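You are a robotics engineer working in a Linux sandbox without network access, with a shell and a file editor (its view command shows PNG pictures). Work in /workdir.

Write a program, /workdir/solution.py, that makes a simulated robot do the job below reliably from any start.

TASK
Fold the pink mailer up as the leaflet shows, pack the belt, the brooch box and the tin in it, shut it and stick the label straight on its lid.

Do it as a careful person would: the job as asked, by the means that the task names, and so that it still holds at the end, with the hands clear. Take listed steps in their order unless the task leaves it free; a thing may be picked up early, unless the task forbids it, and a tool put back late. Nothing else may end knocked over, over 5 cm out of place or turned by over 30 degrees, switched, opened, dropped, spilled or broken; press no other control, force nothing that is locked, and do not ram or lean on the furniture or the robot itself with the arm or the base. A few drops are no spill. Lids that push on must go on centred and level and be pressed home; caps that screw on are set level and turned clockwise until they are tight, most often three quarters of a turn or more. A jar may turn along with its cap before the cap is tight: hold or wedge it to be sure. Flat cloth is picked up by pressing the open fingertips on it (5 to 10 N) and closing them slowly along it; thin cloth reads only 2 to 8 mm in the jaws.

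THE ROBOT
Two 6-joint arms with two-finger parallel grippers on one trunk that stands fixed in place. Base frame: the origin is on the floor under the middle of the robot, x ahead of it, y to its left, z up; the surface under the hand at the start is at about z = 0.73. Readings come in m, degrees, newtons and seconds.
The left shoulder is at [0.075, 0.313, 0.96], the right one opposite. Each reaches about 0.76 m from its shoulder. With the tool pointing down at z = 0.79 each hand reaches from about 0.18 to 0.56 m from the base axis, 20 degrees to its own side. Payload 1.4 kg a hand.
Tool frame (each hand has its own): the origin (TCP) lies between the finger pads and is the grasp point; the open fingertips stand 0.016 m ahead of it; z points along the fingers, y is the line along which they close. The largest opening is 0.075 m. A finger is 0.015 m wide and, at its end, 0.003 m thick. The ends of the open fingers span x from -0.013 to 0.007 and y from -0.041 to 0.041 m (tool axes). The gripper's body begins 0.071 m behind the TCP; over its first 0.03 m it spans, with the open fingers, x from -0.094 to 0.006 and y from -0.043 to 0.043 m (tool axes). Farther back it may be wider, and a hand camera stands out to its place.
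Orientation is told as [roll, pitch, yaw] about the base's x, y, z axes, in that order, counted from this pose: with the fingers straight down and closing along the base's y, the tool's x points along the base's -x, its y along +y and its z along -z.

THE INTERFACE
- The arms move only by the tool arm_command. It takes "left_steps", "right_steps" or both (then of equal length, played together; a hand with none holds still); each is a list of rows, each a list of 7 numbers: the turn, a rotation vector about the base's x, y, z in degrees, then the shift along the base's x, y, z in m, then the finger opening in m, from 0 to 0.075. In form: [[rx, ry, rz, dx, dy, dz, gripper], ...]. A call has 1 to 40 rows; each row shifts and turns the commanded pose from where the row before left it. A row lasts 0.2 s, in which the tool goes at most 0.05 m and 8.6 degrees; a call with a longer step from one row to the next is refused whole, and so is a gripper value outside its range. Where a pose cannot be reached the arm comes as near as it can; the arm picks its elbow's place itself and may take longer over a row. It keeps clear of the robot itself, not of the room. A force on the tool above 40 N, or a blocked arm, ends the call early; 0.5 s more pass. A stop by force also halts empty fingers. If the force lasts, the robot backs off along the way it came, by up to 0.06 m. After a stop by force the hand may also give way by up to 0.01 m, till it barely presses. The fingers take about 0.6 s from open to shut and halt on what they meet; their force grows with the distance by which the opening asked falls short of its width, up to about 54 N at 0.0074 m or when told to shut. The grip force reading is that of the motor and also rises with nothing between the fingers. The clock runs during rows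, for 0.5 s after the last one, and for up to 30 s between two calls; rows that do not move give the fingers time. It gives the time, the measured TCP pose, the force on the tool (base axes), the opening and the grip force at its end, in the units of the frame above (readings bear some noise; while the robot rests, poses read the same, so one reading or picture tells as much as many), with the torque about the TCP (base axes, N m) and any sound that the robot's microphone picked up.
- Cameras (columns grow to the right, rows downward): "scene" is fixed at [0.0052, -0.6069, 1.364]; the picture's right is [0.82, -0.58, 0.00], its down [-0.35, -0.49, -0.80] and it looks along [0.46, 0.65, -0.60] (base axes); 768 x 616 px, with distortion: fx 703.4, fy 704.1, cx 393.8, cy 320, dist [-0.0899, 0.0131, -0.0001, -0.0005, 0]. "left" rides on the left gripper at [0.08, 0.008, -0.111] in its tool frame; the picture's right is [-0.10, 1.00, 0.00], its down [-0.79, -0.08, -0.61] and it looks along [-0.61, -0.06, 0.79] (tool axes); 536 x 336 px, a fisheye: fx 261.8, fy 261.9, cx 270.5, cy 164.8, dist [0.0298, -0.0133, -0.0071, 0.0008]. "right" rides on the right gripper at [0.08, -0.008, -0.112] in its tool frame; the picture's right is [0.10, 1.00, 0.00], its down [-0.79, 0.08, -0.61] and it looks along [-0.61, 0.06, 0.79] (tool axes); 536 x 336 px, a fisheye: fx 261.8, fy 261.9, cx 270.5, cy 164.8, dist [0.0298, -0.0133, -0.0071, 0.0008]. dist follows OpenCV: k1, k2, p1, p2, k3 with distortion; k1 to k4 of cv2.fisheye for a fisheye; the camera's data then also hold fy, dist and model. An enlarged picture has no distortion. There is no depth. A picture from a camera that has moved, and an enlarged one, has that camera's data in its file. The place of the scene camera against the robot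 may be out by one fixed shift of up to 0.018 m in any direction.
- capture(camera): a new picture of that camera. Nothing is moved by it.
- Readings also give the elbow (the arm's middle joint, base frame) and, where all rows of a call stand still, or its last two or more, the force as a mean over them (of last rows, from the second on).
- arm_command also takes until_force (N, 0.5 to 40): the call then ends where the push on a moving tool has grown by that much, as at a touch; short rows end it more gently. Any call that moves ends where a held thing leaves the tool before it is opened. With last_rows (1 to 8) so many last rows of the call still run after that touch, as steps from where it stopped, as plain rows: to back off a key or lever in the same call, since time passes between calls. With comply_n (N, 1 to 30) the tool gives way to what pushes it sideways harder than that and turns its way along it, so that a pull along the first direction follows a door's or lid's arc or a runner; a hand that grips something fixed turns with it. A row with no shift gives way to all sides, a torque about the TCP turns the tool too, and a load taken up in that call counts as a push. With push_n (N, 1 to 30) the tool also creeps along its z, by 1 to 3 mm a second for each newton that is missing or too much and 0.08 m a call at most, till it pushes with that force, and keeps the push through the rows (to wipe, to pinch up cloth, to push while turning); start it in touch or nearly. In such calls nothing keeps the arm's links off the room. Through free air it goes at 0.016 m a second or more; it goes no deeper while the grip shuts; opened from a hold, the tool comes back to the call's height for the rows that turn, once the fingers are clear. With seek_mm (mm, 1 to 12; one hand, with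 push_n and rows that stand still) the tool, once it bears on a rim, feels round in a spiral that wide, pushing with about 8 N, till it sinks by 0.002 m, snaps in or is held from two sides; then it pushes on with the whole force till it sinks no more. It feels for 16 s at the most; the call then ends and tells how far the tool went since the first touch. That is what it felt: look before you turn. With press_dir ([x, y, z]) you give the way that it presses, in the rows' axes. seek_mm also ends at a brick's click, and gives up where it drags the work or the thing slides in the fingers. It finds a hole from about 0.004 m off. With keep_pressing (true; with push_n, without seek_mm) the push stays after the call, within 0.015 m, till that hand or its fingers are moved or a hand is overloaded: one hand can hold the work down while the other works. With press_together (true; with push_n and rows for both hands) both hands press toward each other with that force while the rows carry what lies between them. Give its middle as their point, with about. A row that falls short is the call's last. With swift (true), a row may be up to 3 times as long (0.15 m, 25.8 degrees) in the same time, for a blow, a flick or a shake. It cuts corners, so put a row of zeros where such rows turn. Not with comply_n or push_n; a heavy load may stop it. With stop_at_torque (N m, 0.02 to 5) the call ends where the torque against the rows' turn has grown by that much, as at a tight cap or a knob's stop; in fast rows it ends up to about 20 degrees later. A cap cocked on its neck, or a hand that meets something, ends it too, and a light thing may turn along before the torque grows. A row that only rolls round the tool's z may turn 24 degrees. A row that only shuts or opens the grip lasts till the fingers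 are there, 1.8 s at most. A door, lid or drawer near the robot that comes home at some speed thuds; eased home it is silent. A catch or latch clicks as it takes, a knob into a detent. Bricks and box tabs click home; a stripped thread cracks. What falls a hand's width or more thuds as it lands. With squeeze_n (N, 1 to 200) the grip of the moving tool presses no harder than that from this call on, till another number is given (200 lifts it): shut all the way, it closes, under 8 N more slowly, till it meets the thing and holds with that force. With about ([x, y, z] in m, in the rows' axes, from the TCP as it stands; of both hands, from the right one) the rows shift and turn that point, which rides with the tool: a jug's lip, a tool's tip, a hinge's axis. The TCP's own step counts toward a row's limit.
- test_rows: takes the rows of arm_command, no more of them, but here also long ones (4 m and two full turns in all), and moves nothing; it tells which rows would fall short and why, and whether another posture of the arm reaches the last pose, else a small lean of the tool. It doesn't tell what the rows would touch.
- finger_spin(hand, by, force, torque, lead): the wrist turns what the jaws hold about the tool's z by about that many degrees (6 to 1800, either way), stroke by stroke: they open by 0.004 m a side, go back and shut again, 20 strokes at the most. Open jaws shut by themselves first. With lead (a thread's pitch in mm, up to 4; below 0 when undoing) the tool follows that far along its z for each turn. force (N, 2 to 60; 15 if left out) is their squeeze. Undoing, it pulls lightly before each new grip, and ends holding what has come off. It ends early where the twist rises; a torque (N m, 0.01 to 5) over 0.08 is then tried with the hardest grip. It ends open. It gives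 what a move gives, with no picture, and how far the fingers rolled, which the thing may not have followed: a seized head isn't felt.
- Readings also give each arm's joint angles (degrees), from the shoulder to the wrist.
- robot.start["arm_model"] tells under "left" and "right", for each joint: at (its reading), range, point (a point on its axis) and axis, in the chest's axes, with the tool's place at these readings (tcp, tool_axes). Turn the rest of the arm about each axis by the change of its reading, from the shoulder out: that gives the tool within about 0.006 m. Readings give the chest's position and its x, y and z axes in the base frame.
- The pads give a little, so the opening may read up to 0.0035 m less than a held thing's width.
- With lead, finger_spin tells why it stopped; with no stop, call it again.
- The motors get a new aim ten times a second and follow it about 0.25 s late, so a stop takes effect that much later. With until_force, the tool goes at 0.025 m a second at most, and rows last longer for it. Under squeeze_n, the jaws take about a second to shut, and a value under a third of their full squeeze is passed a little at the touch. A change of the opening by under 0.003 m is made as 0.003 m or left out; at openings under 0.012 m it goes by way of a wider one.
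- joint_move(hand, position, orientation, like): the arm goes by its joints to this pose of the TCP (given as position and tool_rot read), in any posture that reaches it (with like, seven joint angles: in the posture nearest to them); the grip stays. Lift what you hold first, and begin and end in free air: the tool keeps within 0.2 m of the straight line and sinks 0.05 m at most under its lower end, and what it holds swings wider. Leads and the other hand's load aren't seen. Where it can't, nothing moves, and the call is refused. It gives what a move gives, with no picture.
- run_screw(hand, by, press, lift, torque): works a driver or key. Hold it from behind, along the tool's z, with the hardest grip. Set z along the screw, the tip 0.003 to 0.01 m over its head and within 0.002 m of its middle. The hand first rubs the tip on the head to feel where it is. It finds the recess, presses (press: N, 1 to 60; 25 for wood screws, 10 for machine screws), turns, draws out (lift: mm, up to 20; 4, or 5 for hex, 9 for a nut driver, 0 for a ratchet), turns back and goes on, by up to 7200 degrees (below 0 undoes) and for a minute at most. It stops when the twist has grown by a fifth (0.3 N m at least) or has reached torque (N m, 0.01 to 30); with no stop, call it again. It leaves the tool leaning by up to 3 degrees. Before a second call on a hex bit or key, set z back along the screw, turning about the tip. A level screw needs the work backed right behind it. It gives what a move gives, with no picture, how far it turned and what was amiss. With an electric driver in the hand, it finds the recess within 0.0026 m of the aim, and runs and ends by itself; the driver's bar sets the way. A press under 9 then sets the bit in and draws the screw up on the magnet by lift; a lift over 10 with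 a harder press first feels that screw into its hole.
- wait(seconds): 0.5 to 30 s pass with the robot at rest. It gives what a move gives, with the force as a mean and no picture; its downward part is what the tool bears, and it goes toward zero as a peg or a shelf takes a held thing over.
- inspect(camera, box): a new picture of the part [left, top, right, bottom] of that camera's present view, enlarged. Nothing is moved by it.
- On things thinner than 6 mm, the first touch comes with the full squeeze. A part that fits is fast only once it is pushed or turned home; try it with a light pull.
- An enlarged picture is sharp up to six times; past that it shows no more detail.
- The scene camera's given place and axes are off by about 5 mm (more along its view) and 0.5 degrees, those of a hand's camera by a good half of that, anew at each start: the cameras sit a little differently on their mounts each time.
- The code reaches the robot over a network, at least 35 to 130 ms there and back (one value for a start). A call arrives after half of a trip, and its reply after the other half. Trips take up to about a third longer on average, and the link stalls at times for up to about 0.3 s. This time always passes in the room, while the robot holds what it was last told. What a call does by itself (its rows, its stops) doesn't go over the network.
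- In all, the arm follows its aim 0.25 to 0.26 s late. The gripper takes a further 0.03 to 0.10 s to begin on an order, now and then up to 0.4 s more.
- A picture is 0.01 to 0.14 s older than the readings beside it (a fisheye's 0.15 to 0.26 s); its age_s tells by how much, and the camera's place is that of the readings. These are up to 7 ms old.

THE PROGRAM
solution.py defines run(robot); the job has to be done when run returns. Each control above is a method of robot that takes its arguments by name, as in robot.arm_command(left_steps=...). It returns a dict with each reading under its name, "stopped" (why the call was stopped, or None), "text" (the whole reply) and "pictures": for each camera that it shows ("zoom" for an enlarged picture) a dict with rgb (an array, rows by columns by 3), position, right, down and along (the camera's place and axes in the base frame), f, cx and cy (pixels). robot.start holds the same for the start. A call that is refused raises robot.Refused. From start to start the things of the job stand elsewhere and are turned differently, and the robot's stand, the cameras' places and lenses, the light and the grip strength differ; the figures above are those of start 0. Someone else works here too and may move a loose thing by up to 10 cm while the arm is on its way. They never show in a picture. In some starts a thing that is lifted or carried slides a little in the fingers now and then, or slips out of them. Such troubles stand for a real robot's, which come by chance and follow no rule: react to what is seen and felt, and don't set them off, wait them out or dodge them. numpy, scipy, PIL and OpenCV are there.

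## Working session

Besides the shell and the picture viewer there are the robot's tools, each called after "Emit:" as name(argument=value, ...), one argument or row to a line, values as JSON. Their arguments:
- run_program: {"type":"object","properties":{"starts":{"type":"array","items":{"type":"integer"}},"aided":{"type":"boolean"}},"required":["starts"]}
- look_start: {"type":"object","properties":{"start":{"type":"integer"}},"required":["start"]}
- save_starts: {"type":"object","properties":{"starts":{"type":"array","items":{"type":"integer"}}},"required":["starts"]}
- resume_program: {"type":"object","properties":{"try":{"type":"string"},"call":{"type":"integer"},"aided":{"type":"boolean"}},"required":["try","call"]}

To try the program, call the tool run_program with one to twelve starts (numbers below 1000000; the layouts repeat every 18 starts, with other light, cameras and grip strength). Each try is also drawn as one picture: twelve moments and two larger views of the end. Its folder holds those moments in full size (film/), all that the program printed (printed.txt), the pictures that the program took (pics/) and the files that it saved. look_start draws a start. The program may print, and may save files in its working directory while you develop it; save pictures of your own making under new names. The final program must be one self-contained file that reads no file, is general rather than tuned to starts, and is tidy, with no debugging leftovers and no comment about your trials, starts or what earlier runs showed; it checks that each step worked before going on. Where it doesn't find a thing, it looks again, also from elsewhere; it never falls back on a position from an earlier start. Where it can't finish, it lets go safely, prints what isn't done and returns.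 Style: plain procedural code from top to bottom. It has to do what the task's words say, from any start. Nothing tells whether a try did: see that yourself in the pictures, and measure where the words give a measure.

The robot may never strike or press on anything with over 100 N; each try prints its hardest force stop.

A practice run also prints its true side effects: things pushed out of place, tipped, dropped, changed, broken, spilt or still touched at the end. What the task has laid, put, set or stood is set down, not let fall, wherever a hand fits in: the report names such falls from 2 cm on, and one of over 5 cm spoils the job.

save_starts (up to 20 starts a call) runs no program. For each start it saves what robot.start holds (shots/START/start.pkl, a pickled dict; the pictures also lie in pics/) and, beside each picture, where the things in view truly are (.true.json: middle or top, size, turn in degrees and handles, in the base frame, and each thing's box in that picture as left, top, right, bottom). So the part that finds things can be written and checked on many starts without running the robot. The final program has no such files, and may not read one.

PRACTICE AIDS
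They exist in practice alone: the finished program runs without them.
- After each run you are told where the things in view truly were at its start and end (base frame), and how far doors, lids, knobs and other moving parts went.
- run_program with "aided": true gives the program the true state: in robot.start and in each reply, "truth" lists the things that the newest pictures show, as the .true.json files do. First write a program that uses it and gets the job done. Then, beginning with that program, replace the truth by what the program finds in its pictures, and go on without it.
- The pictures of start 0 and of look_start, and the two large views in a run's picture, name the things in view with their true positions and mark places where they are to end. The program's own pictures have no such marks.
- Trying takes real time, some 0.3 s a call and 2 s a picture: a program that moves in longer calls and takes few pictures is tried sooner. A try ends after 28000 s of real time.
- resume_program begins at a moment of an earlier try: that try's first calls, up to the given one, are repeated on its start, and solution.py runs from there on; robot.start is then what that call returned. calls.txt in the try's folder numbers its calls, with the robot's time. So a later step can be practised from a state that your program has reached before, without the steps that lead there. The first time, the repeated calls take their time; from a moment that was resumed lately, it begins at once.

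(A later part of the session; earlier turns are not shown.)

View /workdir/tmp/a.png

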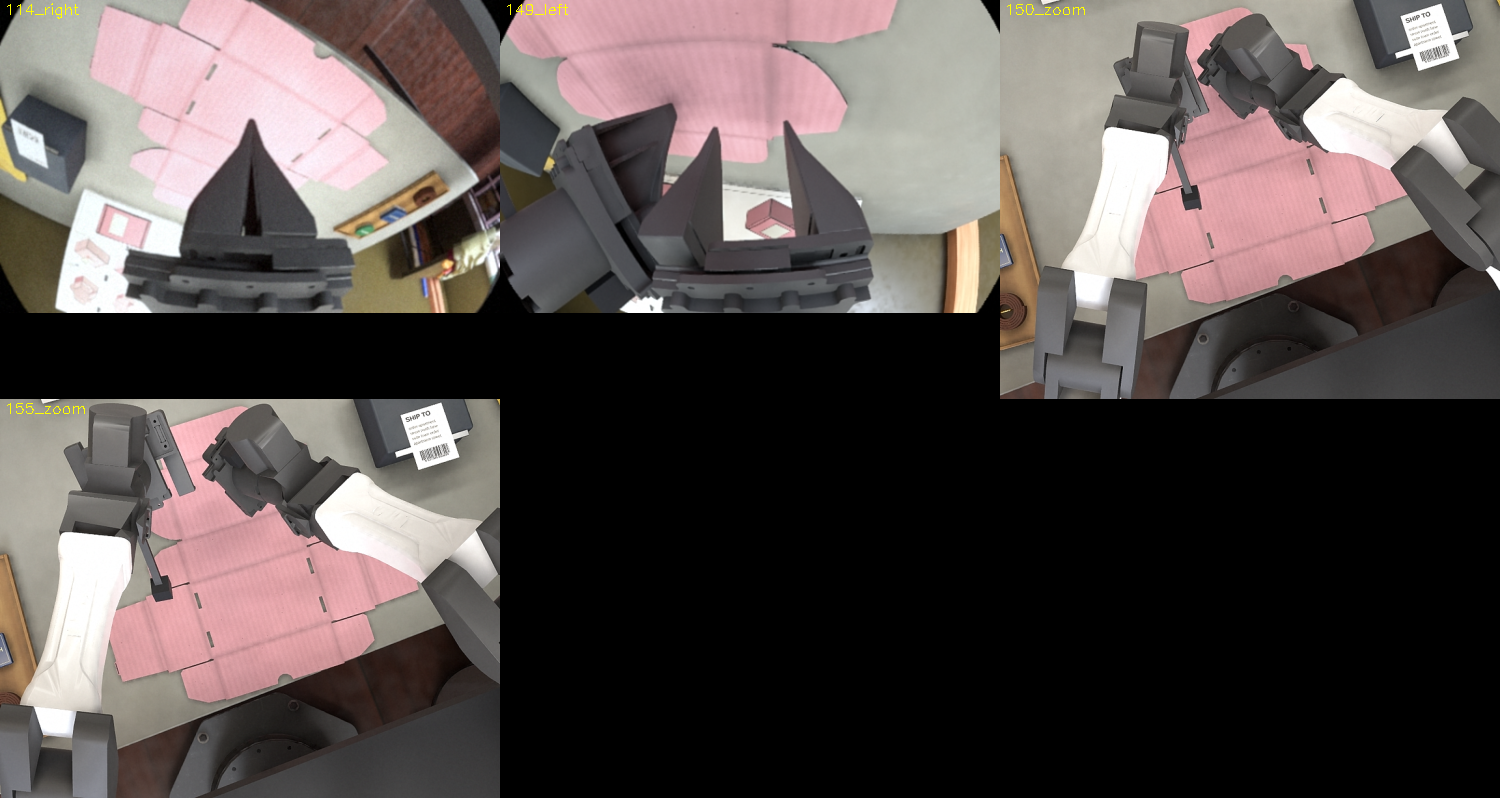

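```bash
cd /workdir && cat src/10_geometry.py src/20_motion.py src/30_model.py
```

```text
"""Fold a roll-end mailer, pack three things in it, shut it and label it.

Lengths are in millimetres and angles in degrees, except where the robot is spoken to.
The mailer's own frame has its origin on the table under the middle of its base,
X to the right, Y toward the lid and Z up.
"""
import cv2
import numpy as np
from scipy.optimize import least_squares
from scipy.spatial.transform import Rotation

HANDS = ("left", "right")
UP = np.array([0.0, 0.0, 1.0])
STATE = {}


class Failed(Exception):
    """A step did not work and cannot be mended."""


# ---------------------------------------------------------------- small geometry

def sin(a):
    return np.sin(np.radians(a))


def cos(a):
    return np.cos(np.radians(a))


def vec(*v):
    return np.array(v, float)


def unit(v):
    v = np.asarray(v, float)
    return v / np.linalg.norm(v, axis=-1, keepdims=True)


def cross(a, b):
    return vec(a[1] * b[2] - a[2] * b[1], a[2] * b[0] - a[0] * b[2], a[0] * b[1] - a[1] * b[0])


def skew(v):
    return vec([0, -v[2], v[1]], [v[2], 0, -v[0]], [-v[1], v[0], 0])


def turn(rotvec):
    """Rotation matrix of a rotation vector."""
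    angle = np.linalg.norm(rotvec)
    if angle < 1e-9:
        return np.eye(3)
    k = skew(np.asarray(rotvec, float) / angle)
    return np.eye(3) + sin(angle) * k + (1 - cos(angle)) * k @ k


def rotvec(R):
    return np.degrees(Rotation.from_matrix(R).as_rotvec())


def axes(z, x):
    """Tool axes with the fingers along z and the camera's side as near to x as can be."""
    z = unit(z)
    x = unit(np.asarray(x, float) - z * (z @ x))
    return np.array([x, cross(z, x), z]).T


def wrap(angle, period=360):
    return (angle + period / 2) % period - period / 2


# ---------------------------------------------------------------- the arms' kinematics
# A pose is that of the middle of the fingertips, which stand TIP ahead of the robot's TCP.

TIP = 16.0
SIDE = {"left": -1, "right": 1}
SHOULDER = {"left": vec(60, 300, 960), "right": vec(60, -300, 960)}
UPPER_ARM, FOREARM, WRIST, HAND, ROLL_OFFSET, ELBOW_BEND = 264.0, 252.3, 74.0, 182.1, 44.5, 13.75
JOINT_LOW = vec(-148, -88, ELBOW_BEND, -88, 2, -118)
JOINT_HIGH = vec(173, 118, 175, 88, 178, 118)
STIFFNESS = vec(75, 70, 70, 20, 12, 10) * np.pi / 180      # N m a degree
TOOL_DOWN = np.diag([-1.0, 1.0, -1.0])


def forward(hand, q):
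    """Fingertip position, tool axes, joint axes and joint points at the joint angles q."""
    s = SIDE[hand]
    out = vec(cos(s * q[0]), sin(s * q[0]), 0)
    across = vec(-out[1], out[0], 0)
    a1 = 90 - q[1]
    a2 = a1 - q[2] + ELBOW_BEND
    a3 = a2 - q[3] - ELBOW_BEND
    shoulder = SHOULDER[hand] + 20 * out
    elbow = shoulder + UPPER_ARM * (cos(a1) * out + sin(a1) * UP)
    wrist = elbow + FOREARM * (cos(a2) * out + sin(a2) * UP)
    link = cos(a3) * out + sin(a3) * UP
    centre = wrist + WRIST * link
    k = cross(link, across)
    z = cos(s * (90 - q[4])) * link + sin(s * (90 - q[4])) * across
    x = -cos(s * q[5]) * k - sin(s * q[5]) * cross(z, k)
    return (centre + HAND * z + ROLL_OFFSET * x, np.array([x, cross(z, x), z]).T,
            np.array([s * UP, across, across, across, -s * k, s * z]),
            np.array([SHOULDER[hand], shoulder, elbow, wrist, centre, centre]))


def inverse(hand, p, R):
    """Joint angles for a pose, and how far they keep from their limits (below 0: out of reach)."""
    s = SIDE[hand]
    x, z = R[:, 0], R[:, 2]
    centre = p - HAND * z - ROLL_OFFSET * x - SHOULDER[hand]
    out = unit([centre[0], centre[1], 0])
    across = vec(-out[1], out[0], 0)
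    link = unit(z - across * (z @ across))
    wrist = centre - WRIST * link
    r, h = wrist @ out - 20, wrist[2]
    span = np.hypot(r, h)
    bend = np.arccos(np.clip((UPPER_ARM ** 2 + span ** 2 - FOREARM ** 2) / (2 * UPPER_ARM * span), -1, 1))
    a1 = np.degrees(np.arctan2(h, r) + bend)
    a2 = np.degrees(np.arctan2(h - UPPER_ARM * sin(a1), r - UPPER_ARM * cos(a1)))
    a3 = np.degrees(np.arctan2(link[2], link @ out))
    k = cross(link, across)
    q = vec(s * np.degrees(np.arctan2(out[1], out[0])), 90 - a1, a1 - a2 + ELBOW_BEND, wrap(a2 - a3 - ELBOW_BEND),
            90 - s * np.degrees(np.arcsin(np.clip(z @ across, -1, 1))),
            s * np.degrees(np.arctan2(-x @ cross(z, k), -x @ k)))
    margin = min((q - JOINT_LOW).min(), (JOINT_HIGH - q).min(), UPPER_ARM + FOREARM - span)
    return q, margin


def jacobian(hand, q, point=None):
    """Shift (mm) and turn (degrees) of a point on the tool for a degree of each joint."""
    p, _, joint_axes, points = forward(hand, q)
    levers = (p if point is None else point) - points
    return np.vstack([np.radians(np.cross(joint_axes, levers)).T, joint_axes.T])


def gravity_torque(hand, q):
    """Rough torque (N m) that the arm's own weight puts on each joint."""
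    _, R, joint_axes, points = forward(hand, q)
    centres = np.array([points[0], points[1:3].mean(0), points[2:4].mean(0), points[3:5].mean(0), points[4],
                        points[4] + 70 * R[:, 2] + 10 * R[:, 0]])
    weights = 9.81 * vec(0, 1.2, 1.0, 0.45, 0.35, 0.7)
    return vec(*[cross(weights[j:] @ (centres[j:] - points[j]), -UP) @ joint_axes[j] / 1000 for j in range(6)])


# ---------------------------------------------------------------- moving the arms
# Paths are planned for the true fingertips. The commands differ from them by the calibrated
# errors of the joints, by what the soft joints need to push with a given force, and by their friction.

ARM = {}
# Rows: the joints' offsets, their sag for each N m, and the shift and turn of the camera on its mount.
USUAL_ERRORS = np.array([[0] * 6, [0, 0.06, 0.07, 0.45, 0.4, 0], [0] * 6], float)
ERROR_SPREAD = np.array([[2] * 6, [0, 0.03, 0.05, 0.2, 0.2, 0], [3, 3, 3, 0.3, 0.3, 0.3]])
FRICTION = vec(0.2, 0.45, 0.4, 0.35, 0.25, 0.25)       # degrees by which a joint trails its command


def start_arms(robot):
    STATE.update(robot=robot, reply=robot.start)
    for hand in HANDS:
        ARM[hand] = dict(zip(("offset", "sag", "mount"), USUAL_ERRORS))
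        restart_arm(hand, 1000 * robot.start[hand + "_finger_gap"])


def pose(p, R, gap=0.0, force=(0, 0, 0), finger=0):
    """A waypoint. With finger +1 or -1, p is the end of that finger's pad instead of the middle."""
    return dict(p=np.asarray(p, float) - finger * gap / 2 * R[:, 1], R=R, gap=float(gap),
                force=np.asarray(force, float), finger=finger)


def read_pose(hand):
    reply = STATE["reply"]
    R = Rotation.from_euler("xyz", reply[hand + "_tool_rot"], degrees=True).as_matrix() @ TOOL_DOWN
    return 1000 * vec(*reply[hand + "_position"]) + TIP * R[:, 2], R


def read_joints(hand):
    return inverse(hand, *read_pose(hand))[0]


def joint_error(hand, q):
    """By how much the joints truly stand off their readings."""
    return ARM[hand]["offset"] + ARM[hand]["sag"] * gravity_torque(hand, q)


def true_pose(hand):
    q = read_joints(hand)
    return forward(hand, q + joint_error(hand, q))[:2]


def read_gap(hand):
    return 1000 * STATE["reply"][hand + "_finger_gap"]


def restart_arm(hand, gap):
    """Take the pose that the arm reads as the one it is commanded to, as after a stop."""
    ARM[hand].update(command=read_pose(hand), aim=pose(*true_pose(hand), min(gap, 75)), q=read_joints(hand),
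                     drift=np.zeros(6), trim=np.zeros(6))


def between(a, b, t):
    w = {k: a[k] + t * (b[k] - a[k]) for k in ("p", "gap", "force", "finger")}
    w["R"] = turn(t * rotvec(b["R"] @ a["R"].T)) @ a["R"]
    return w


def rows_to(hand, way):
    """The rows of arm_command that take a hand to one waypoint close by."""
    arm = ARM[hand]
    q, margin = inverse(hand, way["p"], way["R"])
    if margin < 0:
        raise Failed(f"a place is out of the {hand} arm's reach")
    contact = way["p"] + way["finger"] * way["gap"] / 2 * way["R"][:, 1]
    torque = np.degrees(jacobian(hand, q, contact)[:3].T @ way["force"]) / 1000
    q = q - joint_error(hand, q)
    arm["drift"] = np.clip(arm["drift"] + (q - arm["q"]) / 0.25, -1, 1)
    arm["trim"] = arm["trim"] * np.exp(-np.abs(q - arm["q"]) / 3)
    p, R = forward(hand, q + torque / STIFFNESS + FRICTION * arm["drift"] + arm["trim"])[:2]
    p0, R0 = arm["command"]
    shift = (p - TIP * R[:, 2]) - (p0 - TIP * R0[:, 2])
    arm.update(command=(p, R), aim=way, q=q)
    return [*rotvec(R @ R0.T), *(shift / 1000), float(np.clip(way["gap"], 0, 75)) / 1000]


def send(rows, **options):
    """Play rows; those that are too long for the robot are split."""
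    plan = {hand: [] for hand in rows}
    for step in zip(*rows.values()):
        parts = int(max(max(np.linalg.norm(r[:3]) / 8.4, np.linalg.norm(r[3:6]) / 0.048) for r in step)) + 1
        for hand, r in zip(rows, step):
            plan[hand] += [[float(v) / parts for v in r[:6]] + [r[6]]] * parts
    count = len(next(iter(plan.values())))
    for first in range(0, count, 40):
        steps = {hand + "_steps": r[first:first + 40] for hand, r in plan.items()}
        verdict = STATE["robot"].test_rows(**steps)["text"]
        if "fall short" in verdict:
            note("SHORT", verdict)  #dev
            raise Failed("the arms cannot make a move: " + verdict)
        STATE["reply"] = STATE["robot"].arm_command(**steps, **options)
        if STATE["reply"]["stopped"]:
            note("STOP", STATE["reply"]["stopped"])  #dev
            for hand in rows:
                restart_arm(hand, ARM[hand]["aim"]["gap"])
            return False
    return True


def move(paths, speed=20.0, spin=6.0, rest=1, **options):
    """Lead one hand or both through waypoints, at so many mm and degrees a row. False if stopped."""
    paths = {hand: [ARM[hand]["aim"]] + (path if isinstance(path, list) else [path]) for hand, path in paths.items()}
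    longest = max(map(len, paths.values()))
    paths = {hand: path + path[-1:] * (longest - len(path)) for hand, path in paths.items()}
    rows = {hand: [] for hand in paths}
    for i in range(1, longest):
        count = max(max(np.linalg.norm(path[i]["p"] - path[i - 1]["p"]) / speed,
                        np.linalg.norm(rotvec(path[i]["R"] @ path[i - 1]["R"].T)) / spin,
                        np.linalg.norm(path[i]["force"] - path[i - 1]["force"]) / 5,
                        abs(path[i]["gap"] - path[i - 1]["gap"]) / 25) for path in paths.values())
        count = max(1, int(np.ceil(count - 1e-6)))
        for hand, path in paths.items():
            rows[hand] += [rows_to(hand, between(path[i - 1], path[i], (k + 1) / count)) for k in range(count)]
    for hand in rows:
        rows[hand] += [[0.0] * 6 + rows[hand][-1][6:]] * rest
    return send(rows, **options)


def jump(hand, way):
    """Go by the joints to a pose in free air; this also tells the robot the exact command."""
    q = inverse(hand, way["p"], way["R"])[0]
    q = q - joint_error(hand, q)
    p, R = forward(hand, q)[:2]
    STATE["reply"] = STATE["robot"].joint_move(
        hand=hand, position=[float(v) for v in (p - TIP * R[:, 2]) / 1000],
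        orientation=[float(v) for v in Rotation.from_matrix(R @ TOOL_DOWN).as_euler("xyz", degrees=True)],
        like=[float(v) for v in np.insert(q, 2, 0)])
    ARM[hand].update(command=(p, R), aim=dict(way, gap=ARM[hand]["aim"]["gap"]), q=q, drift=np.zeros(6), trim=np.zeros(6))


def settle(hand, tolerance=1.0):
    """In free air, nudge the joints until the fingertips are where they are meant to be."""
    arm = ARM[hand]
    for _ in range(4):
        lag = arm["q"] - read_joints(hand)
        slope = jacobian(hand, arm["q"])[:3]
        if np.linalg.norm(slope @ lag) < tolerance:
            break
        large = np.linalg.norm(slope * lag, axis=0) > tolerance / 2
        arm["trim"] = arm["trim"] + np.where(large & (lag * arm["drift"] > 0), lag, 0)
        arm["drift"] = np.where(large, np.sign(lag), arm["drift"])
        send({hand: [rows_to(hand, arm["aim"])]})
    note("settle", hand, _, jacobian(hand, arm["q"])[:3] @ (arm["q"] - read_joints(hand)))  #dev


# ---------------------------------------------------------------- the mailer as hinged panels

CARD = 3.0
MAILER = dict(place=vec(380, -60, 730), yaw=-90.0, folds={})


def circle(x, y, radius, first, last, count):
    return [(x + radius * cos(a), y + radius * sin(a)) for a in np.linspace(first, last, count)]


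def mirror(points, sx=1, sy=1):
    """Mirrored points, still anticlockwise."""
    return [(sx * x, sy * y) for x, y in points][::sx * sy]


def edge_samples(lines):
    """Points (x, y, dx, dy) about 4 mm apart along the lines."""
    samples = []
    for line in lines:
        for a, b in zip(np.array(line[:-1], float), np.array(line[1:], float)):
            count = max(1, round(np.linalg.norm(b - a) / 4))
            samples += [[*(a + (b - a) * (i + 0.5) / count), *unit(b - a)] for i in range(count)]
    return np.array(samples).reshape(-1, 4)


def blank_panels():
    """Each panel's parent, crease, outline and cut edges on the flat blank."""
    panels = {}

    def add(name, parent, crease, outline, cuts):
        panels[name] = dict(parent=parent, crease=vec(*crease, 0), outline=np.array(outline, float),
                            out=np.sign(vec(*crease, 0)), cuts=edge_samples(cuts))

    slot = [(79.3, 16.8), (79.3, 39.5), (84.3, 39.5), (84.3, 16.8), (79.3, 16.8)]
    rim = [(-85, -114.7), *circle(0, -114.7, 11, 180, 0, 7), (85, -114.7)]
    tuck = [(72.5, 218.5), *circle(52, 253, 20.5, 0, 90, 5)]
    tuck += mirror(tuck, -1)
    ear = [(85, 57), (130.5, 57), (134.3, 61.5), (134.3, 96.8), (109.5, 111.2), (85, 112.4)]
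    wing = [(77.5, 117.5), (85, 118.7), (96.7, 124.4), (109.5, 135.4), (120.3, 148.7), (128.6, 162), (128.6, 194),
            (77.5, 212.4)]
    outer = [(88, -55.3), (149.5, -55.3), (149.5, 55.3), (88, 55.3)]
    inner = [(156.5, -51), (214.5, -48.2), (214.5, 48.2), (156.5, 51)]
    add("base", None, (0, 0), [(-88, -54), (88, -54), (88, 54), (-88, 54)],
        [mirror(slot, sx, sy) for sx in (1, -1) for sy in (1, -1)])
    add("front wall", "base", (0, -54), [(-85, -54), *rim, (85, -54)], [rim])
    add("back wall", "base", (0, 54), [(85, 54), (85, 115), (-85, 115), (-85, 54)], [])
    add("lid", "back wall", (0, 115), [(77.5, 115), (77.5, 218.5), (-77.5, 218.5), (-77.5, 115)], [])
    add("tuck", "lid", (0, 218.5), tuck, [tuck])
    for side, s in SIDE.items():
        add(side + " front ear", "front wall", (85 * s, 0), mirror(ear, s, -1), [mirror(ear, s, -1)])
        add(side + " back ear", "back wall", (85 * s, 0), mirror(ear, s), [mirror(ear, s)])
        add(side + " lid wing", "lid", (77.5 * s, 0), mirror(wing, s), [mirror(wing, s)])
        add(side + " outer wall", "base", (88 * s, 0), mirror(outer, s),
            [mirror([(95, -55.3), outer[1]], s, sy) for sy in (1, -1)])
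        add(side + " wall top", side + " outer wall", (149.5 * s, 0),
            mirror([(149.5, -51), inner[0], inner[3], (149.5, 51)], s), [])
        add(side + " inner wall", side + " wall top", (156.5 * s, 0), mirror(inner, s),
            [mirror(inner[:2] + [(214.5, -39)], s, sy) for sy in (1, -1)] + [mirror([(214.5, -16), (214.5, 16)], s)])
    return panels


PANELS = blank_panels()


def panel_frames(mailer):
    """For each panel (R, t): a point of the flat blank's middle plane lies at R @ point + t."""
    frames = {"base": (turn(mailer["yaw"] * UP), mailer["place"] + CARD / 2 * UP)}
    for name, panel in PANELS.items():
        if panel["parent"]:
            R0, t0 = frames[panel["parent"]]
            R = turn(cross(panel["out"], UP) * mailer["folds"].get(name, 0))
            frames[name] = (R0 @ R, t0 + R0 @ (panel["crease"] - R @ panel["crease"]))
    return frames


def within(outline, points):
    a, b = outline, np.roll(outline, -1, 0)
    x, y = points[:, :1], points[:, 1:2]
    crossing = x < (b[:, 0] - a[:, 0]) * (y - a[:, 1]) / (b[:, 1] - a[:, 1] + 1e-9) + a[:, 0]
    return (((a[:, 1] > y) != (b[:, 1] > y)) & crossing).sum(1) % 2 == 1


def first_hit(frames, eye, points):
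    """Where the rays from the eye first meet card: 1 at the points themselves, infinite if nowhere."""
    nearest = np.full(len(points), np.inf)
    for name, (R, t) in frames.items():
        e, q = (eye - t) @ R, (points - t) @ R
        along = (np.sign(e[2]) * CARD / 2 - e[2]) / (q[:, 2] - e[2] + 1e-9)
        met = (along > 0) & within(PANELS[name]["outline"], e + along[:, None] * (q - e))
        nearest = np.where(met, np.minimum(along, nearest), nearest)
    return nearest


def on_mailer(*point):
    return MAILER["place"] + along_mailer(*point)


def along_mailer(*direction):
    return turn(MAILER["yaw"] * UP) @ vec(*direction)


def in_mailer(point):
    return (point - MAILER["place"]) @ turn(MAILER["yaw"] * UP)


# ---------------------------------------------------------------- room for the hands

def gripper_balls():
    """Rows (x, y, z, radius, finger) that roughly fill the shut gripper, from its fingertips."""
    balls = []
    for z, half in ((-3, 1.6), (-10, 2.3), (-19, 3.4), (-30, 5), (-42, 7.5), (-55, 10.5), (-70, 13.5)):
        far = np.interp(-z, (0, 51, 71), (-6, -55, -94))
        for x in np.linspace(6 - half, far + half, 2 + int((6 - far) / 18)):
            balls += [(x, s * half, z, half, s) for s in (1, -1)]
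    balls += [(x, y, -102, 17, 0) for x in (-9, -33, -56, -79) for y in (-27, 0, 27)]
    balls += [(-ROLL_OFFSET, 0, z, 36, 0) for z in (-130, -155, -182)]
    balls += [(x, 0, -140, 12, 0) for x in (5, 30, 55)] + [(84, 0, -135, 24, 0)]
    return np.array(balls)


GRIPPER = gripper_balls()
ROOM = {"robot": (vec(0, 0, 870), 0.0, vec(145, 480, 28))}      # boxes: middle, yaw, half size


def arm_balls(hand, way):
    """Middles and radii of balls round the gripper, the wrist and the forearm."""
    local = GRIPPER[:, :3] + np.outer(GRIPPER[:, 4], (0, way["gap"] / 2, 0))
    elbow, wrist, centre = forward(hand, inverse(hand, way["p"], way["R"])[0])[3][2:5]
    links = [(wrist + centre) / 2] + [wrist + t * (elbow - wrist) for t in (0, 0.2, 0.4, 0.6)]
    return np.vstack([way["p"] + local @ way["R"].T, links]), np.r_[GRIPPER[:, 3], [42] * len(links)]


def box_distance(box, points):
    middle, yaw, half = box
    return np.linalg.norm(np.maximum(np.abs((points - middle) @ turn(yaw * UP)) - half, 0), axis=1)


def room_clearance(hand, way):
    middles, radii = arm_balls(hand, way)
    return min((box_distance(box, middles) - radii).min() for box in ROOM.values())


def hand_clearance(ways):
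    (a, ra), (b, rb) = (arm_balls(hand, ways[hand]) for hand in HANDS)
    return (np.linalg.norm(a[:, None] - b, axis=2) - ra[:, None] - rb).min()


def card_clearance(hand, way, frames):
    middles, radii = arm_balls(hand, way)
    least = (middles[:, 2] - MAILER["place"][2] - radii).min()
    for name, (R, t) in frames.items():
        outline, local = PANELS[name]["outline"], (middles - t) @ R
        aside = np.maximum(np.maximum(outline.min(0) - local[:, :2], local[:, :2] - outline.max(0)), 0)
        least = min(least, (np.hypot(np.linalg.norm(aside, axis=1), local[:, 2]) - radii).min() - CARD / 2)
    return least


def other(hand):
    return HANDS[1 - HANDS.index(hand)]


def clearance(hand, way, frames):
    """How far an arm keeps from the table, the mailer, the things about and the other arm."""
    return min(card_clearance(hand, way, frames), room_clearance(hand, way),
               hand_clearance({hand: way, other(hand): ARM[other(hand)]["aim"]}) - 15)


def home(hand, gap=0.0):
    return pose(vec(250, -380 * SIDE[hand], 940), TOOL_DOWN, gap)


def joint_path(hand, corners, gap):
    ways = []
    for a, b in zip(corners[:-1], corners[1:]):
        count = int(np.abs((b - a) / vec(4, 4, 4, 7, 7, 8)).max()) + 1
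        ways += [pose(*forward(hand, a + (b - a) * (i + 1) / count)[:2], gap) for i in range(count)]
    return ways


def travel(hand, goal, rest=1):
    """Go through free air to a pose, by a detour if the straight way in the joints is not clear."""
    start = ARM[hand]["aim"]
    (first, _), (last, margin), (away, _) = (inverse(hand, w["p"], w["R"]) for w in (start, goal, home(hand)))
    if margin < 0:
        raise Failed(f"a place is out of the {hand} arm's reach")
    frames = panel_frames(MAILER)
    ends = [(w["p"], min(clearance(hand, w, frames), 25) - 3) for w in (start, goal)]
    chance = np.random.default_rng(0)
    for attempt in range(120):
        pull = min(attempt / 16, 1)
        vias = [q + pull * chance.uniform(0, 1) * (away - q) * (1, 1, 1, 1, 1, chance.uniform(0, 1))
                + pull * chance.normal(0, 8, 6) for q in (first, last)]
        vias = [np.clip(q, JOINT_LOW + 3, JOINT_HIGH - 3) for q in vias] if attempt else []
        ways = joint_path(hand, [first, *vias, last], goal["gap"])
        if all(clearance(hand, w, frames) > min(22, *(c + 0.15 * np.linalg.norm(w["p"] - p) for p, c in ends))
               for w in ways):
            if not move({hand: ways}, speed=45, spin=8.3, rest=rest):
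                raise Failed(f"the {hand} arm met something on its way")
            return
    raise Failed(f"there is no free way for the {hand} arm")
```

```bash
cd /workdir && cat src/40_vision.py src/50_start.py src/60_moves.py dev/devlib.py exp.py devwrap.py
```

```text
# ---------------------------------------------------------------- pictures

def camera_pose(view):
    """Where a hand's camera truly was, by the present calibration."""
    hand, q = view["camera"], view["q"]
    p, R = forward(hand, q + joint_error(hand, q))[:2]
    mount = ARM[hand]["mount"]
    return p + R @ (view["mounted"][0] + mount[:3]), R @ turn(mount[3:]) @ view["mounted"][1]


def take(camera):
    view = dict(STATE["robot"].capture(camera=camera)["pictures"][camera], camera=camera)
    u, _, v = np.linalg.svd(np.array([view["right"], view["down"], view["along"]]).T)
    view.update(eye=1000 * np.array(view["position"]), axes=u @ v)
    if camera in HANDS:
        p, R = read_pose(camera)
        view.update(q=read_joints(camera), gap=read_gap(camera), mounted=(R.T @ (view["eye"] - p), R.T @ view["axes"]))
        view["eye"], view["axes"] = camera_pose(view)
    add_features(view)
    return view


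def add_features(view):
    """'pink' is high on the card; 'hidden' marks the border and what is as dark as a gripper."""
    rgb = view["rgb"].astype(np.float32)
    pink = cv2.GaussianBlur((rgb[..., 0] + rgb[..., 2]) / 2 - 0.8 * rgb[..., 1], (0, 0), 0.8)
    light = cv2.GaussianBlur(rgb.mean(2), (0, 0), 1.5)
    hue = cv2.GaussianBlur((rgb[..., 0] + rgb[..., 2]) / 2 - rgb[..., 1], (0, 0), 2)
    dark = (light < 0.5 * np.median(light[hue >= np.percentile(hue, 96)])).astype(np.uint8)
    hidden = cv2.dilate(cv2.morphologyEx(dark, cv2.MORPH_OPEN, np.ones((7, 7))), np.ones((9, 9)))
    hidden[:2] = hidden[-2:] = hidden[:, :2] = hidden[:, -2:] = 1
    view.update(pink=pink, hidden=hidden.astype(np.float32))


def project(view, points, eye=None, camera_axes=None):
    """Pixels of points; far outside the picture for those that the lens cannot see."""
    q = (points - (view["eye"] if eye is None else eye)) @ (view["axes"] if camera_axes is None else camera_axes)
    radius = np.hypot(q[..., 0], q[..., 1]) + 1e-9
    angle = np.arctan2(radius, q[..., 2])
    k = view.get("dist", np.zeros(5))
    if view.get("model") == "fisheye":
        seen, t = angle < 1.25, angle
        scale = t * (1 + k[0] * t ** 2 + k[1] * t ** 4 + k[2] * t ** 6 + k[3] * t ** 8) / radius
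    else:
        seen, t = angle < 0.9, np.tan(angle)
        scale = t * (1 + k[0] * t ** 2 + k[1] * t ** 4 + k[4] * t ** 6) / radius
    scale = np.where(seen, scale, 5 / radius)
    return np.stack([view["f"] * scale * q[..., 0] + view["cx"],
                     view.get("fy", view["f"]) * scale * q[..., 1] + view["cy"]], -1)


def sample(image, pixels):
    flat = pixels.reshape(len(pixels), -1, 2).astype(np.float32)
    values = cv2.remap(image, flat[..., 0], flat[..., 1], cv2.INTER_LINEAR, borderMode=cv2.BORDER_REPLICATE)
    return values.reshape(pixels.shape[:-1] + image.shape[2:])


def plane_grid(xs, ys, z):
    x, y = np.meshgrid(xs, ys, indexing="ij")
    return np.stack([x, y, np.full_like(x, z, dtype=float)], -1)


# ---------------------------------------------------------------- finding the flat blank

def search_blank(view):
    """(score, place, yaw) of the flat blank, to a few centimetres."""
    cell = 5.0
    grid = plane_grid(np.arange(0, 900, cell), np.arange(-650, 550, cell), MAILER["place"][2])
    pixels = project(view, grid)
    rgb = sample(view["rgb"], pixels).astype(np.float32)
    seen = (sample(view["hidden"], pixels) < 0.5).astype(np.float32)
    pink = ((rgb[..., 0] + rgb[..., 2]) / 2 - rgb[..., 1]) / (rgb.mean(2) + 20)
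    pink = np.clip(pink - np.percentile(pink[seen > 0], 35), 0, 0.07) * seen
    best = (0.0, MAILER["place"], MAILER["yaw"])
    for yaw in np.arange(-150.0, -29, 4):
        inside = np.zeros((131, 131), np.float32)
        for panel in PANELS.values():
            corners = panel["outline"] @ turn(yaw * UP)[:2, :2].T / cell + 65
            cv2.fillPoly(inside, [np.round(corners[:, ::-1]).astype(np.int32)], 1)
        around = cv2.dilate(inside, np.ones((13, 13))) - inside
        sums = [cv2.filter2D(image, -1, mask, borderType=cv2.BORDER_CONSTANT)
                for mask in (inside, around) for image in (pink, seen)]
        score = (sums[0] / (sums[1] + 50) - sums[2] / (sums[3] + 50)) * np.sqrt(np.abs(sums[1] * sums[3]))
        at = np.unravel_index(score.argmax(), score.shape)
        if score[at] > best[0]:
            best = (float(score[at]), grid[at], yaw)
    return best


def cut_edges(mailer, eye):
    """Points on the cut edges that the eye sees, steps along and out from them, and which have no card behind."""
    frames = panel_frames(mailer)
    points, along, out, slots = [], [], [], []
    for name, (R, t) in frames.items():
        cuts = PANELS[name]["cuts"]
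        face = np.sign((eye - t) @ R[:, 2]) * CARD / 2 * R[:, 2]
        points.append(cuts[:, :2] @ R[:, :2].T + t + face)
        along.append(cuts[:, 2:] @ R[:, :2].T)
        out.append((cuts[:, :1:-1] * (1, -1)) @ R[:, :2].T)
        slots += [name == "base"] * len(cuts)
    points, along, out = np.vstack(points), np.vstack(along), np.vstack(out)
    seen = first_hit(frames, eye, points - 0.3 * out) > 0.99
    free = np.isinf(first_hit(frames, eye, points + 4 * out)) | slots
    return points[seen], along[seen], out[seen], free[seen]


def edge_pixels(view, points, along, out, eye=None, camera_axes=None):
    """Pixels of edge points and the edges' outward normals in the picture."""
    pixels, ahead, beside = (project(view, points + step, eye, camera_axes) for step in (0, along, out))
    normals = unit((ahead - pixels)[:, ::-1] * (1, -1) + 1e-9)
    return pixels, normals * np.where(((beside - pixels) * normals).sum(1) < 0, -1, 1)[:, None]


def nearest_drop(view, pixels, normals, reach):
    """Along each normal, how far off the picture's pink falls most steeply, and by how much."""
    steps = np.arange(-reach - 1, reach + 1.1, 0.5)
    line = pixels[:, None] + steps[:, None] * normals[:, None]
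    profile = np.mean([sample(view["pink"], line + k * normals[:, None, ::-1] * (1, -1)) for k in (-1, 0, 1)], 0)
    steps = steps[2:-2]
    drop = (profile[:, :-4] - profile[:, 4:]) * (1 - sample(view["hidden"], line[:, 2:-2]))
    best = np.clip((drop * np.exp(-0.5 * (steps / reach) ** 2)).argmax(1), 1, len(steps) - 2)
    before, peak, after = (drop[np.arange(len(best)), best + k] for k in (-1, 0, 1))
    shift = 0.25 * np.clip((before - after) / np.minimum(before - 2 * peak + after, -1e-6), -2, 2)
    return steps[best] + shift, peak * (sample(view["hidden"], pixels) < 0.1)


def locate_camera(view, doubt):
    """Fit the camera's pose to the flat blank's edges. Gives (eye, axes, covariance), or None."""
    eye, camera_axes = view["eye"], view["axes"]
    points, along, out, free = cut_edges(MAILER, eye)
    soft = cv2.GaussianBlur(view["pink"], (0, 0), 3)

    def contrast(swing):
        pixels, normals = edge_pixels(view, points[free], along[free], out[free], eye, camera_axes @ turn(swing))
        a, b = pixels - 4 * normals, pixels + 4 * normals
        return ((sample(soft, a) - sample(soft, b)) * (1 - sample(view["hidden"], a)) * (1 - sample(view["hidden"], b))).sum()

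    swings = np.arange(-doubt, doubt + 0.1, 1.5)
    camera_axes = camera_axes @ turn(max(((a, b, c) for a in swings for b in swings for c in swings[::2]), key=contrast))
    prior = np.diag(4 / vec(12, 12, 12, 3, 3, 3) ** 2)
    for reach in (12, 8, 5, 3, 3):
        pixels, normals = edge_pixels(view, points, along, out, eye, camera_axes)
        shift, drop = nearest_drop(view, pixels, normals, reach)
        if (drop > 0).sum() < 80:
            return None
        use = (drop > max(1.5, 0.25 * np.percentile(drop[drop > 0], 85))) & (free | (reach <= 3))
        found = (pixels + shift[:, None] * normals)[use]

        def misses(x):
            return ((project(view, points[use], eye + x[:3], turn(x[3:]) @ camera_axes) - found) * normals[use]).sum(1)

        for _ in range(4):
            miss = misses(np.zeros(6))
            slope = np.array([(misses(0.01 * e) - miss) / 0.01 for e in np.eye(6)]).T
            weighted = slope / (1 + (miss / max(0.5, reach / 5)) ** 2)[:, None]
            information = weighted.T @ slope + prior
            x = -np.linalg.solve(information, weighted.T @ miss + prior @ np.r_[eye - view["eye"], 0, 0, 0])
            eye, camera_axes = eye + x[:3], turn(x[3:]) @ camera_axes
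    if (np.abs(miss) < 1).sum() < max(90, 0.72 * len(miss)):
        return None
    return eye, camera_axes, 2 * np.linalg.inv(information)


def fingertip_corner(view, side):
    """The corner of a fingertip that the hand's own camera sees against what lies ahead, in tool axes."""
    return vec(4.3, side * (view["gap"] / 2 + 2.0), 0)


def find_fingertip(view, side):
    """Pixel of an open fingertip, if it stands out against a light ground."""
    u, v = np.round(project(view, fingertip_corner(view, side), *view["mounted"])).astype(int)
    patch = view["rgb"][v - 20:v + 20, u - 24:u + 24].astype(np.float32).mean(2)
    patch = cv2.resize(patch, None, fx=4, fy=4, interpolation=cv2.INTER_CUBIC)
    finger, ground = np.percentile(patch[-24:], 8), np.median(patch[:60])
    if ground < 1.8 * finger or np.percentile(patch[:24], 2) < 0.7 * ground:
        return None
    dark = cv2.morphologyEx((patch < (finger + ground) / 2).astype(np.uint8), cv2.MORPH_OPEN, np.ones((9, 9)))
    parts = cv2.connectedComponents(dark)[1]
    rows, columns = np.nonzero(parts == np.bincount(parts[-1], dark[-1]).argmax())
    top = columns[rows < rows.min() + 12]
    off = vec((top.mean() - 1.5) / 4 - 24, (rows.min() - 2) / 4 - 20)
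    return vec(u, v) + off if np.ptp(top) <= 40 and np.linalg.norm(off) < 14 else None


def adjust_arms(views):
    """Find the joints' offsets and sag, the cameras' mounts and the blank's place that explain all views."""
    place, yaw = MAILER["place"], MAILER["yaw"]
    tips = {}
    for view in views:
        for side, pixel in view["tips"].items():
            tips.setdefault((view["camera"], side), (view, []))[1].append(pixel)

    def misses(x):
        for hand, values in zip(HANDS, USUAL_ERRORS + ERROR_SPREAD * x[4:].reshape(2, 3, 6)):
            ARM[hand].update(zip(("offset", "sag", "mount"), values))
        MAILER.update(place=place + x[:3] * (40, 40, 4), yaw=yaw + 8 * x[3])
        frame, out = turn(MAILER["yaw"] * UP), [x]
        for view in views:
            eye, camera_axes = camera_pose(view)
            seen_eye, seen_axes, whiten = view["seen"]
            miss = whiten @ np.r_[eye - on_mailer(*seen_eye), rotvec(camera_axes @ (frame @ seen_axes).T)]
            out.append(miss / (1 + miss @ miss / 25) ** 0.25)
        for (hand, side), (view, pixels) in tips.items():
            mount, (eye, camera_axes) = ARM[hand]["mount"], view["mounted"]
            pixel = project(view, fingertip_corner(view, side), eye + mount[:3], turn(mount[3:]) @ camera_axes)
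            out.append((pixel - np.median(pixels, 0)) / 0.6)
        return np.concatenate(out)

    misses(least_squares(misses, np.zeros(4 + 2 * USUAL_ERRORS.size), xtol=1e-4, ftol=1e-4).x)
    for hand in HANDS:
        q = ARM[hand]["q"]
        ARM[hand]["aim"] = pose(*forward(hand, q + joint_error(hand, q))[:2], ARM[hand]["aim"]["gap"])


def study(view, doubt):
    """Add to a hand's view where its camera stood on the blank and where its fingertips showed."""
    located = locate_camera(view, doubt)
    if located is None:
        return False
    eye, camera_axes, covariance = located
    play = jacobian(view["camera"], view["q"], eye) * vec(0.08, 0.08, 0.1, 0.15, 0.15, 0.15)
    whiten = np.linalg.cholesky(np.linalg.inv(covariance + play @ play.T + np.diag([0.1] * 3 + [0.002] * 3))).T
    view["seen"] = (in_mailer(eye), turn(-MAILER["yaw"] * UP) @ camera_axes, whiten)
    tips = {side: find_fingertip(view, side) for side in (1, -1) if view["gap"] > 70}
    view["tips"] = {side: pixel for side, pixel in tips.items() if pixel is not None}
    return True


# ---------------------------------------------------------------- first look and calibration

def leaning(hand, point, tilt, roll=0.0, swing=0.0):
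    """Tool axes that point down and, by the tilt, away from the shoulder."""
    out = turn(swing * UP) @ unit((point - SHOULDER[hand]) * (1, 1, 0))
    z = sin(tilt) * out - cos(tilt) * UP
    return turn(roll * z) @ axes(z, -out)


def find_blank():
    """Look from above, from several places if need be, until the blank's outline fits a picture."""
    for x, y in ((290, 110), (360, 170), (250, 40), (330, 260)):
        for hand in HANDS[::-1]:
            point = vec(x, -y * SIDE[hand], 930)
            travel(hand, pose(point, leaning(hand, point, 8, 0, -15 * SIDE[hand]), 75), rest=2)
            view = take(hand)
            _, MAILER["place"], MAILER["yaw"] = search_blank(view)
            if study(view, 4.5):
                adjust_arms([view])
                return view
            travel(hand, home(hand))
    raise Failed("the flat mailer was not found")


def calibration_poses(hand, view):
    """Varied poses from which the hand's camera sees much of the blank."""
    chance = np.random.default_rng(1)
    edges = cut_edges(MAILER, view["eye"])[0]
    ways = []
    for roll in np.tile([-75, -40, 0, 40, 75], 150):
        point = on_mailer(*chance.uniform((-150, -120, 115), (150, 80, 150)))
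        way = pose(point, leaning(hand, point, chance.uniform(0, 40), roll, chance.uniform(-50, 50)), 75)
        pixels = project(view, edges, point + way["R"] @ view["mounted"][0], way["R"] @ view["mounted"][1])
        shown = ((np.abs(pixels - (view["cx"], 105)) < (230, 95)).all(1)).mean()
        if (shown > 0.55 and sum(r == roll for r, _ in ways) < 2 and inverse(hand, point, way["R"])[1] > 12
                and clearance(hand, way, panel_frames(MAILER)) > 45):
            ways.append((roll, way))
    return [way for _, way in sorted(ways, key=lambda item: inverse(hand, item[1]["p"], item[1]["R"])[0][5])]


def calibrate():
    """The blank, whose outline is known, serves to measure where the hands truly are."""
    for hand in HANDS:
        aim = ARM[hand]["aim"]
        move({hand: pose(aim["p"] + UP * max(0, 940 - aim["p"][2]), aim["R"], aim["gap"])})
        jump(hand, home(hand))
    views = [find_blank()]
    for hand in (views[0]["camera"], other(views[0]["camera"])):
        good = 0
        for way in calibration_poses(hand, views[0]):
            travel(hand, way, rest=2)
            view = take(hand)
            if study(view, 3 if good > 2 else 7.5):
                views.append(view)
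                good += 1
                if good == 3:
                    adjust_arms(views)
        travel(hand, home(hand))
        note("calibration views", hand, good)  #dev
        if good < 4:
            raise Failed(f"the {hand} hand's camera does not make out the mailer")
    adjust_arms(views)
    note("calibrated", MAILER["place"], MAILER["yaw"], [(ARM[h]["offset"], ARM[h]["mount"]) for h in HANDS])  #dev
    return views


# ---------------------------------------------------------------- ways of handling the card

def tool(z, x):
    """Tool axes from directions in the mailer's frame."""
    return axes(along_mailer(*z), along_mailer(*x))


def slanted(tilt, heading, roll=0.0):
    """Tool axes that point down and, by the tilt, along a heading in the mailer's frame (0 is X, 90 is Y)."""
    out = vec(cos(heading), sin(heading), 0)
    R = tool(sin(tilt) * out - cos(tilt) * UP, -out)
    return turn(roll * R[:, 2]) @ R


def overhang(R, thickness=3.0):
    """How far the lowest corner of a fingertip lies under the middle of its end."""
    return 4.0 * abs(R[2, 0]) + thickness * abs(R[2, 1])


def shifted(way, shift=(0, 0, 0), **changes):
    return {**way, "p": way["p"] + shift, **changes}


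def hold_down(hand, x, y, R, gap=0.0, force=16.0, height=CARD):
    """Press the fingertips on the card at a place in the mailer's frame."""
    way = pose(on_mailer(x, y, height + overhang(R)), R, gap)
    travel(hand, shifted(way, 20 * UP - 15 * R[:, 2]), rest=0)
    move({hand: [shifted(way, 6 * UP), way]}, speed=8)
    move({hand: shifted(way, force=-force * UP)})
    show(hand, "hold")  #dev


def let_go(hand, rise=30):
    way = shifted(ARM[hand]["aim"], force=np.zeros(3))
    move({hand: [way, shifted(way, 8 * UP), shifted(way, rise * UP - 15 * way["R"][:, 2])]}, speed=10, rest=0)


def hook_up(hand, crease, out, length, R, top, gap=40.0, grip=5.0):
    """Raise a flat panel: a finger's pad presses on its free edge and carries it round the crease."""
    crease, out = on_mailer(*crease, 0), along_mailer(*out, 0)
    finger = int(np.sign(out @ R[:, 1]))

    def at(radius, angle, lift=0.0, force=(0, 0, 0)):
        spoke = cos(angle) * out + sin(angle) * UP
        return pose(crease + radius * spoke + (overhang(R) + lift) * UP, R, gap, force, finger)

    travel(hand, at(length + 6, 0, 25), rest=0)
    move({hand: at(length + 6, 0, 6)}, speed=8)
    settle(hand)
    move({hand: at(length + 6, 0, 0, -3 * UP)}, speed=3)
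    show(hand, "land", finger)  #dev
    move({hand: [at(length, 0, 0, -(grip + 1) * out - 4 * UP)]}, speed=3)
    move({hand: [at(length, 0, 0, -(grip + 1) * out - 2 * UP)]})
    show(hand, "pressed", finger)  #dev
    for angles in np.array_split(np.arange(0, top + 1, 4.0), 3):  #dev
        move({hand: [at(length, a, 0, -grip * (cos(a) * out + sin(a) * UP)) for a in angles]}, speed=4)
        show(hand, angles[-1], finger)  #dev

import json, time, pickle
np.set_printoptions(suppress=True,linewidth=200,precision=1)
LOG=open('log.txt','w')
def note(*a):
    print(globals()['WRAP'].n if 'WRAP' in globals() else '',*[round(float(x),1) if isinstance(x,(float,np.floating)) else x for x in a],file=LOG); LOG.flush()
TRUTH={}
def truth(r=None):
    r=r or STATE['reply']; return {t['name'].replace('pink mailer ',''):t for t in r.get('truth',[])}
def tstr():
    T=truth(); s=''
    if 'pink mailer' in T:
        m=T['pink mailer']; s+=f"M{np.round(1000*vec(*m['centre'])).astype(int)} {m['yaw']:.0f} t{m['tilt']} "
    for k,t in T.items():
        if 'now' in t: TRUTH[k]=t['now']
    return s+' '.join(f"{''.join(w[0] for w in k.split())}={t['now']:.0f}" for k,t in sorted(T.items()) if 'now' in t and abs(t['now'])>0.5)
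def show(h,tag='',finger=0):
    r=STATE['reply']; p,R=true_pose(h); w=ARM[h]['aim']
    note(tag,h[0],'aim',in_mailer(w['p']+finger*w['gap']/2*w['R'][:,1]),'is',in_mailer(p+finger*read_gap(h)/2*R[:,1]),tstr())
def snap(*cams):
    for c in cams:
        r=STATE['robot'].capture(camera=c)
        if 'truth' in r: STATE['reply']={**STATE['reply'],'truth':r['truth']}
def closeup(half=260):
    c=dict(STATE['robot'].start['pictures']['scene']); c.update(eye=1000*c['position'],axes=np.array([c['right'],c['down'],c['along']]).T)
    P=on_mailer(0,20,50); u,v=project(c,P); a=half*c['f']/np.linalg.norm(P-c['eye'])
    r=STATE['robot'].inspect(camera='scene',box=[int(max(0,u-a*1.25)),int(max(0,v-a)),int(min(767,u+a*1.25)),int(min(615,v+a))])
    if 'truth' in r: STATE['reply']={**STATE['reply'],'truth':r['truth']}
def use_truth():
    tstr(); MAILER['folds'].update(TRUTH)
def relook(h='right'):
    p=on_mailer(60*SIDE[h],-70,120); travel(h,pose(p,leaning(h,p,10,0,-15*SIDE[h])),rest=2); v=take(h); ok=study(v,6)
    se,sA,_=v['seen']; Rm=v['axes']@sA.T; MAILER['yaw']=rotvec(Rm)[2]; pl=v['eye']-Rm@se; MAILER['place']=vec(pl[0],pl[1],MAILER['place'][2]); note('look',pl,rotvec(Rm))
def drag(place,yaw,F=5):
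    for h in HANDS: hold_down(h,115*SIDE[h],0,slanted(30,90+40*SIDE[h]),0,F)
    c=MAILER['place']; d=vec(*place,c[2])-c; Q=turn((yaw-MAILER['yaw'])*UP); P={}
    for h in HANDS:
        w=ARM[h]['aim']; p=c+d+Q@(w['p']-c); f=w['force']+0.7*F*unit(p-w['p'])
        P[h]=[shifted(w,force=f),shifted(w,p=p,force=f,R=Q@w['R']),shifted(w,p=p,R=Q@w['R'])]
    move(P,speed=5,spin=2)
    MAILER.update(place=c+d,yaw=yaw)
    for h in HANDS: show(h,'dragged')
    for h in HANDS: let_go(h)
    travel('left',home('left'))
    relook()
def run(robot):
    start_arms(robot)
    views=calibrate()
    drag((360,-50),-90.)
    L,Rr='left','right'
    hold_down(Rr,0,178,slanted(40,125))
    R=tool((sin(12),sin(30),-cos(30)),(0,-1,0))
    hook_up(L,(-77.5,178),(-1,0),51,R,96)
    snap(L); closeup()
    w=ARM[L]['aim']; move({L:[shifted(w,force=np.zeros(3)),shifted(w,along_mailer(-40,0,-5),force=np.zeros(3),gap=75),shifted(w,along_mailer(-40,0,40),force=np.zeros(3),gap=75)]},speed=8); show(L,'rest')
    let_go(Rr); use_truth(); closeup()

_run=run
def run(robot):
    import pickle as _p, numpy as _n, traceback
    cfg=RESUME
    old=[]
    if cfg:
        with open(cfg[0]+'/replies.pkl','rb') as f:
            while len(old)<cfg[1]+1: old.append(_p.load(f))
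    out=open('replies.pkl','wb')
    class W:
        Refused=getattr(robot,'Refused',Exception); n=0
        start=old[0][2] if old else dict(robot.start)
        def __getattr__(s,k):
            def f(**kw):
                W.n+=1
                if W.n<len(old):
                    k0,kw0,r=old[W.n]
                    if k0!=k: raise RuntimeError(f'replay mismatch at {W.n}: {k0} vs {k}')
                    if k=='arm_command':
                        for a in ('left_steps','right_steps'):
                            if (a in kw)!=(a in kw0): print('replay differs',W.n)
                            elif a in kw:
                                d=_n.abs(_n.sum(kw[a],0)-_n.sum(kw0[a],0))[:6]
                                if d[3:].max()>0.0005 or d[:3].max()>0.3: print('replay differs',W.n,d.round(4))
                    kw=kw0
                else:
                    try: r=getattr(robot,k)(**kw)
                    except W.Refused as e: r=e
                _p.dump((k,kw,r if not isinstance(r,Exception) else str(r)),out); out.flush()
                if isinstance(r,(Exception,str)): raise W.Refused(str(r))
                return r
            return f
    _p.dump(('start',{},W.start),out)
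    globals()['WRAP']=W
    _run(W())
```

```bash
cd /workdir && cat runs/019*/log.txt | cut -c1-200; sed -n 100,125p runs/019*/calls.txt | cut -c1-120
```

```text
41 calibration views right 10
73 calibration views left 10
73 calibrated [409.4 -88.1 733.7] -97.8 [(array([-2.3, -0.5,  0.9,  2.7, -2.1,  0.7]), array([-0.6,  1.5,  1.3, -0.1, -0.4,  0.2])), (array([ 1.6, -1.2,  0. , -0.1,  1.3,  1.3]), array([-3.6,  2.4,  2
79 hold l aim [-115.   -0.    5.] is [-112.7   -3.     1.7] M[414 -95 731] -99 t0 
85 hold r aim [115.   0.   5.] is [113.5  -0.7   3.8] M[414 -95 731] -99 t0 
87 dragged l aim [-115.    0.    5.] is [-111.6    3.     3.1] M[374 -60 731] -94 t0 
87 dragged r aim [115.  -0.   5.] is [113.3  -0.5   4.2] M[374 -60 731] -94 t0 
96 look [368.6 -52.4 734.2] [  0.1   0.2 -92.2]
102 hold r aim [ -0.  178.    5.6] is [  1.7 176.9   0.4] M[374 -60 732] -94 t0 
114 settle left 3 [ 0.6 -0.9 -0.4]
116 land l aim [-134.5  178.     2.6] is [-136.5  172.5   -2.3] M[374 -60 732] -94 t0 
120 pressed l aim [-128.5  178.     2.6] is [-122.4  171.6    0. ] M[374 -60 732] -94 t0 llw=1
122 32.0 l aim [-120.8  178.    29.6] is [-98.9 163.   20.2] M[374 -60 732] -94 t0 
124 64.0 l aim [-99.9 178.   48.4] is [-90.9 160.   29.4] M[374 -60 732] -94 t0 
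126 96.0 l aim [-72.2 178.   53.3] is [-84.  158.8  23.1] M[374 -60 732] -94 t0 
130 rest l aim [-92.7 178.   98. ] is [-94.6 177.9  98.1] M[374 -60 732] -94 t0 
100 114.7 s arm_command
101 114.7 s test_rows
102 116.3 s arm_command
103 116.3 s test_rows
104 120.1 s arm_command
105 120.2 s test_rows
106 121.5 s arm_command
107 121.6 s test_rows
108 122.3 s arm_command
109 122.4 s test_rows
110 123.1 s arm_command
111 123.2 s test_rows
112 123.9 s arm_command
113 124.0 s test_rows
114 124.8 s arm_command
115 124.8 s test_rows
116 126.0 s arm_command
117 126.0 s test_rows
118 127.2 s arm_command
119 127.2 s test_rows
120 128.2 s arm_command
121 128.2 s test_rows
122 130.8 s arm_command
123 130.8 s test_rows
124 133.2 s arm_command
125 133.3 s test_rows
```

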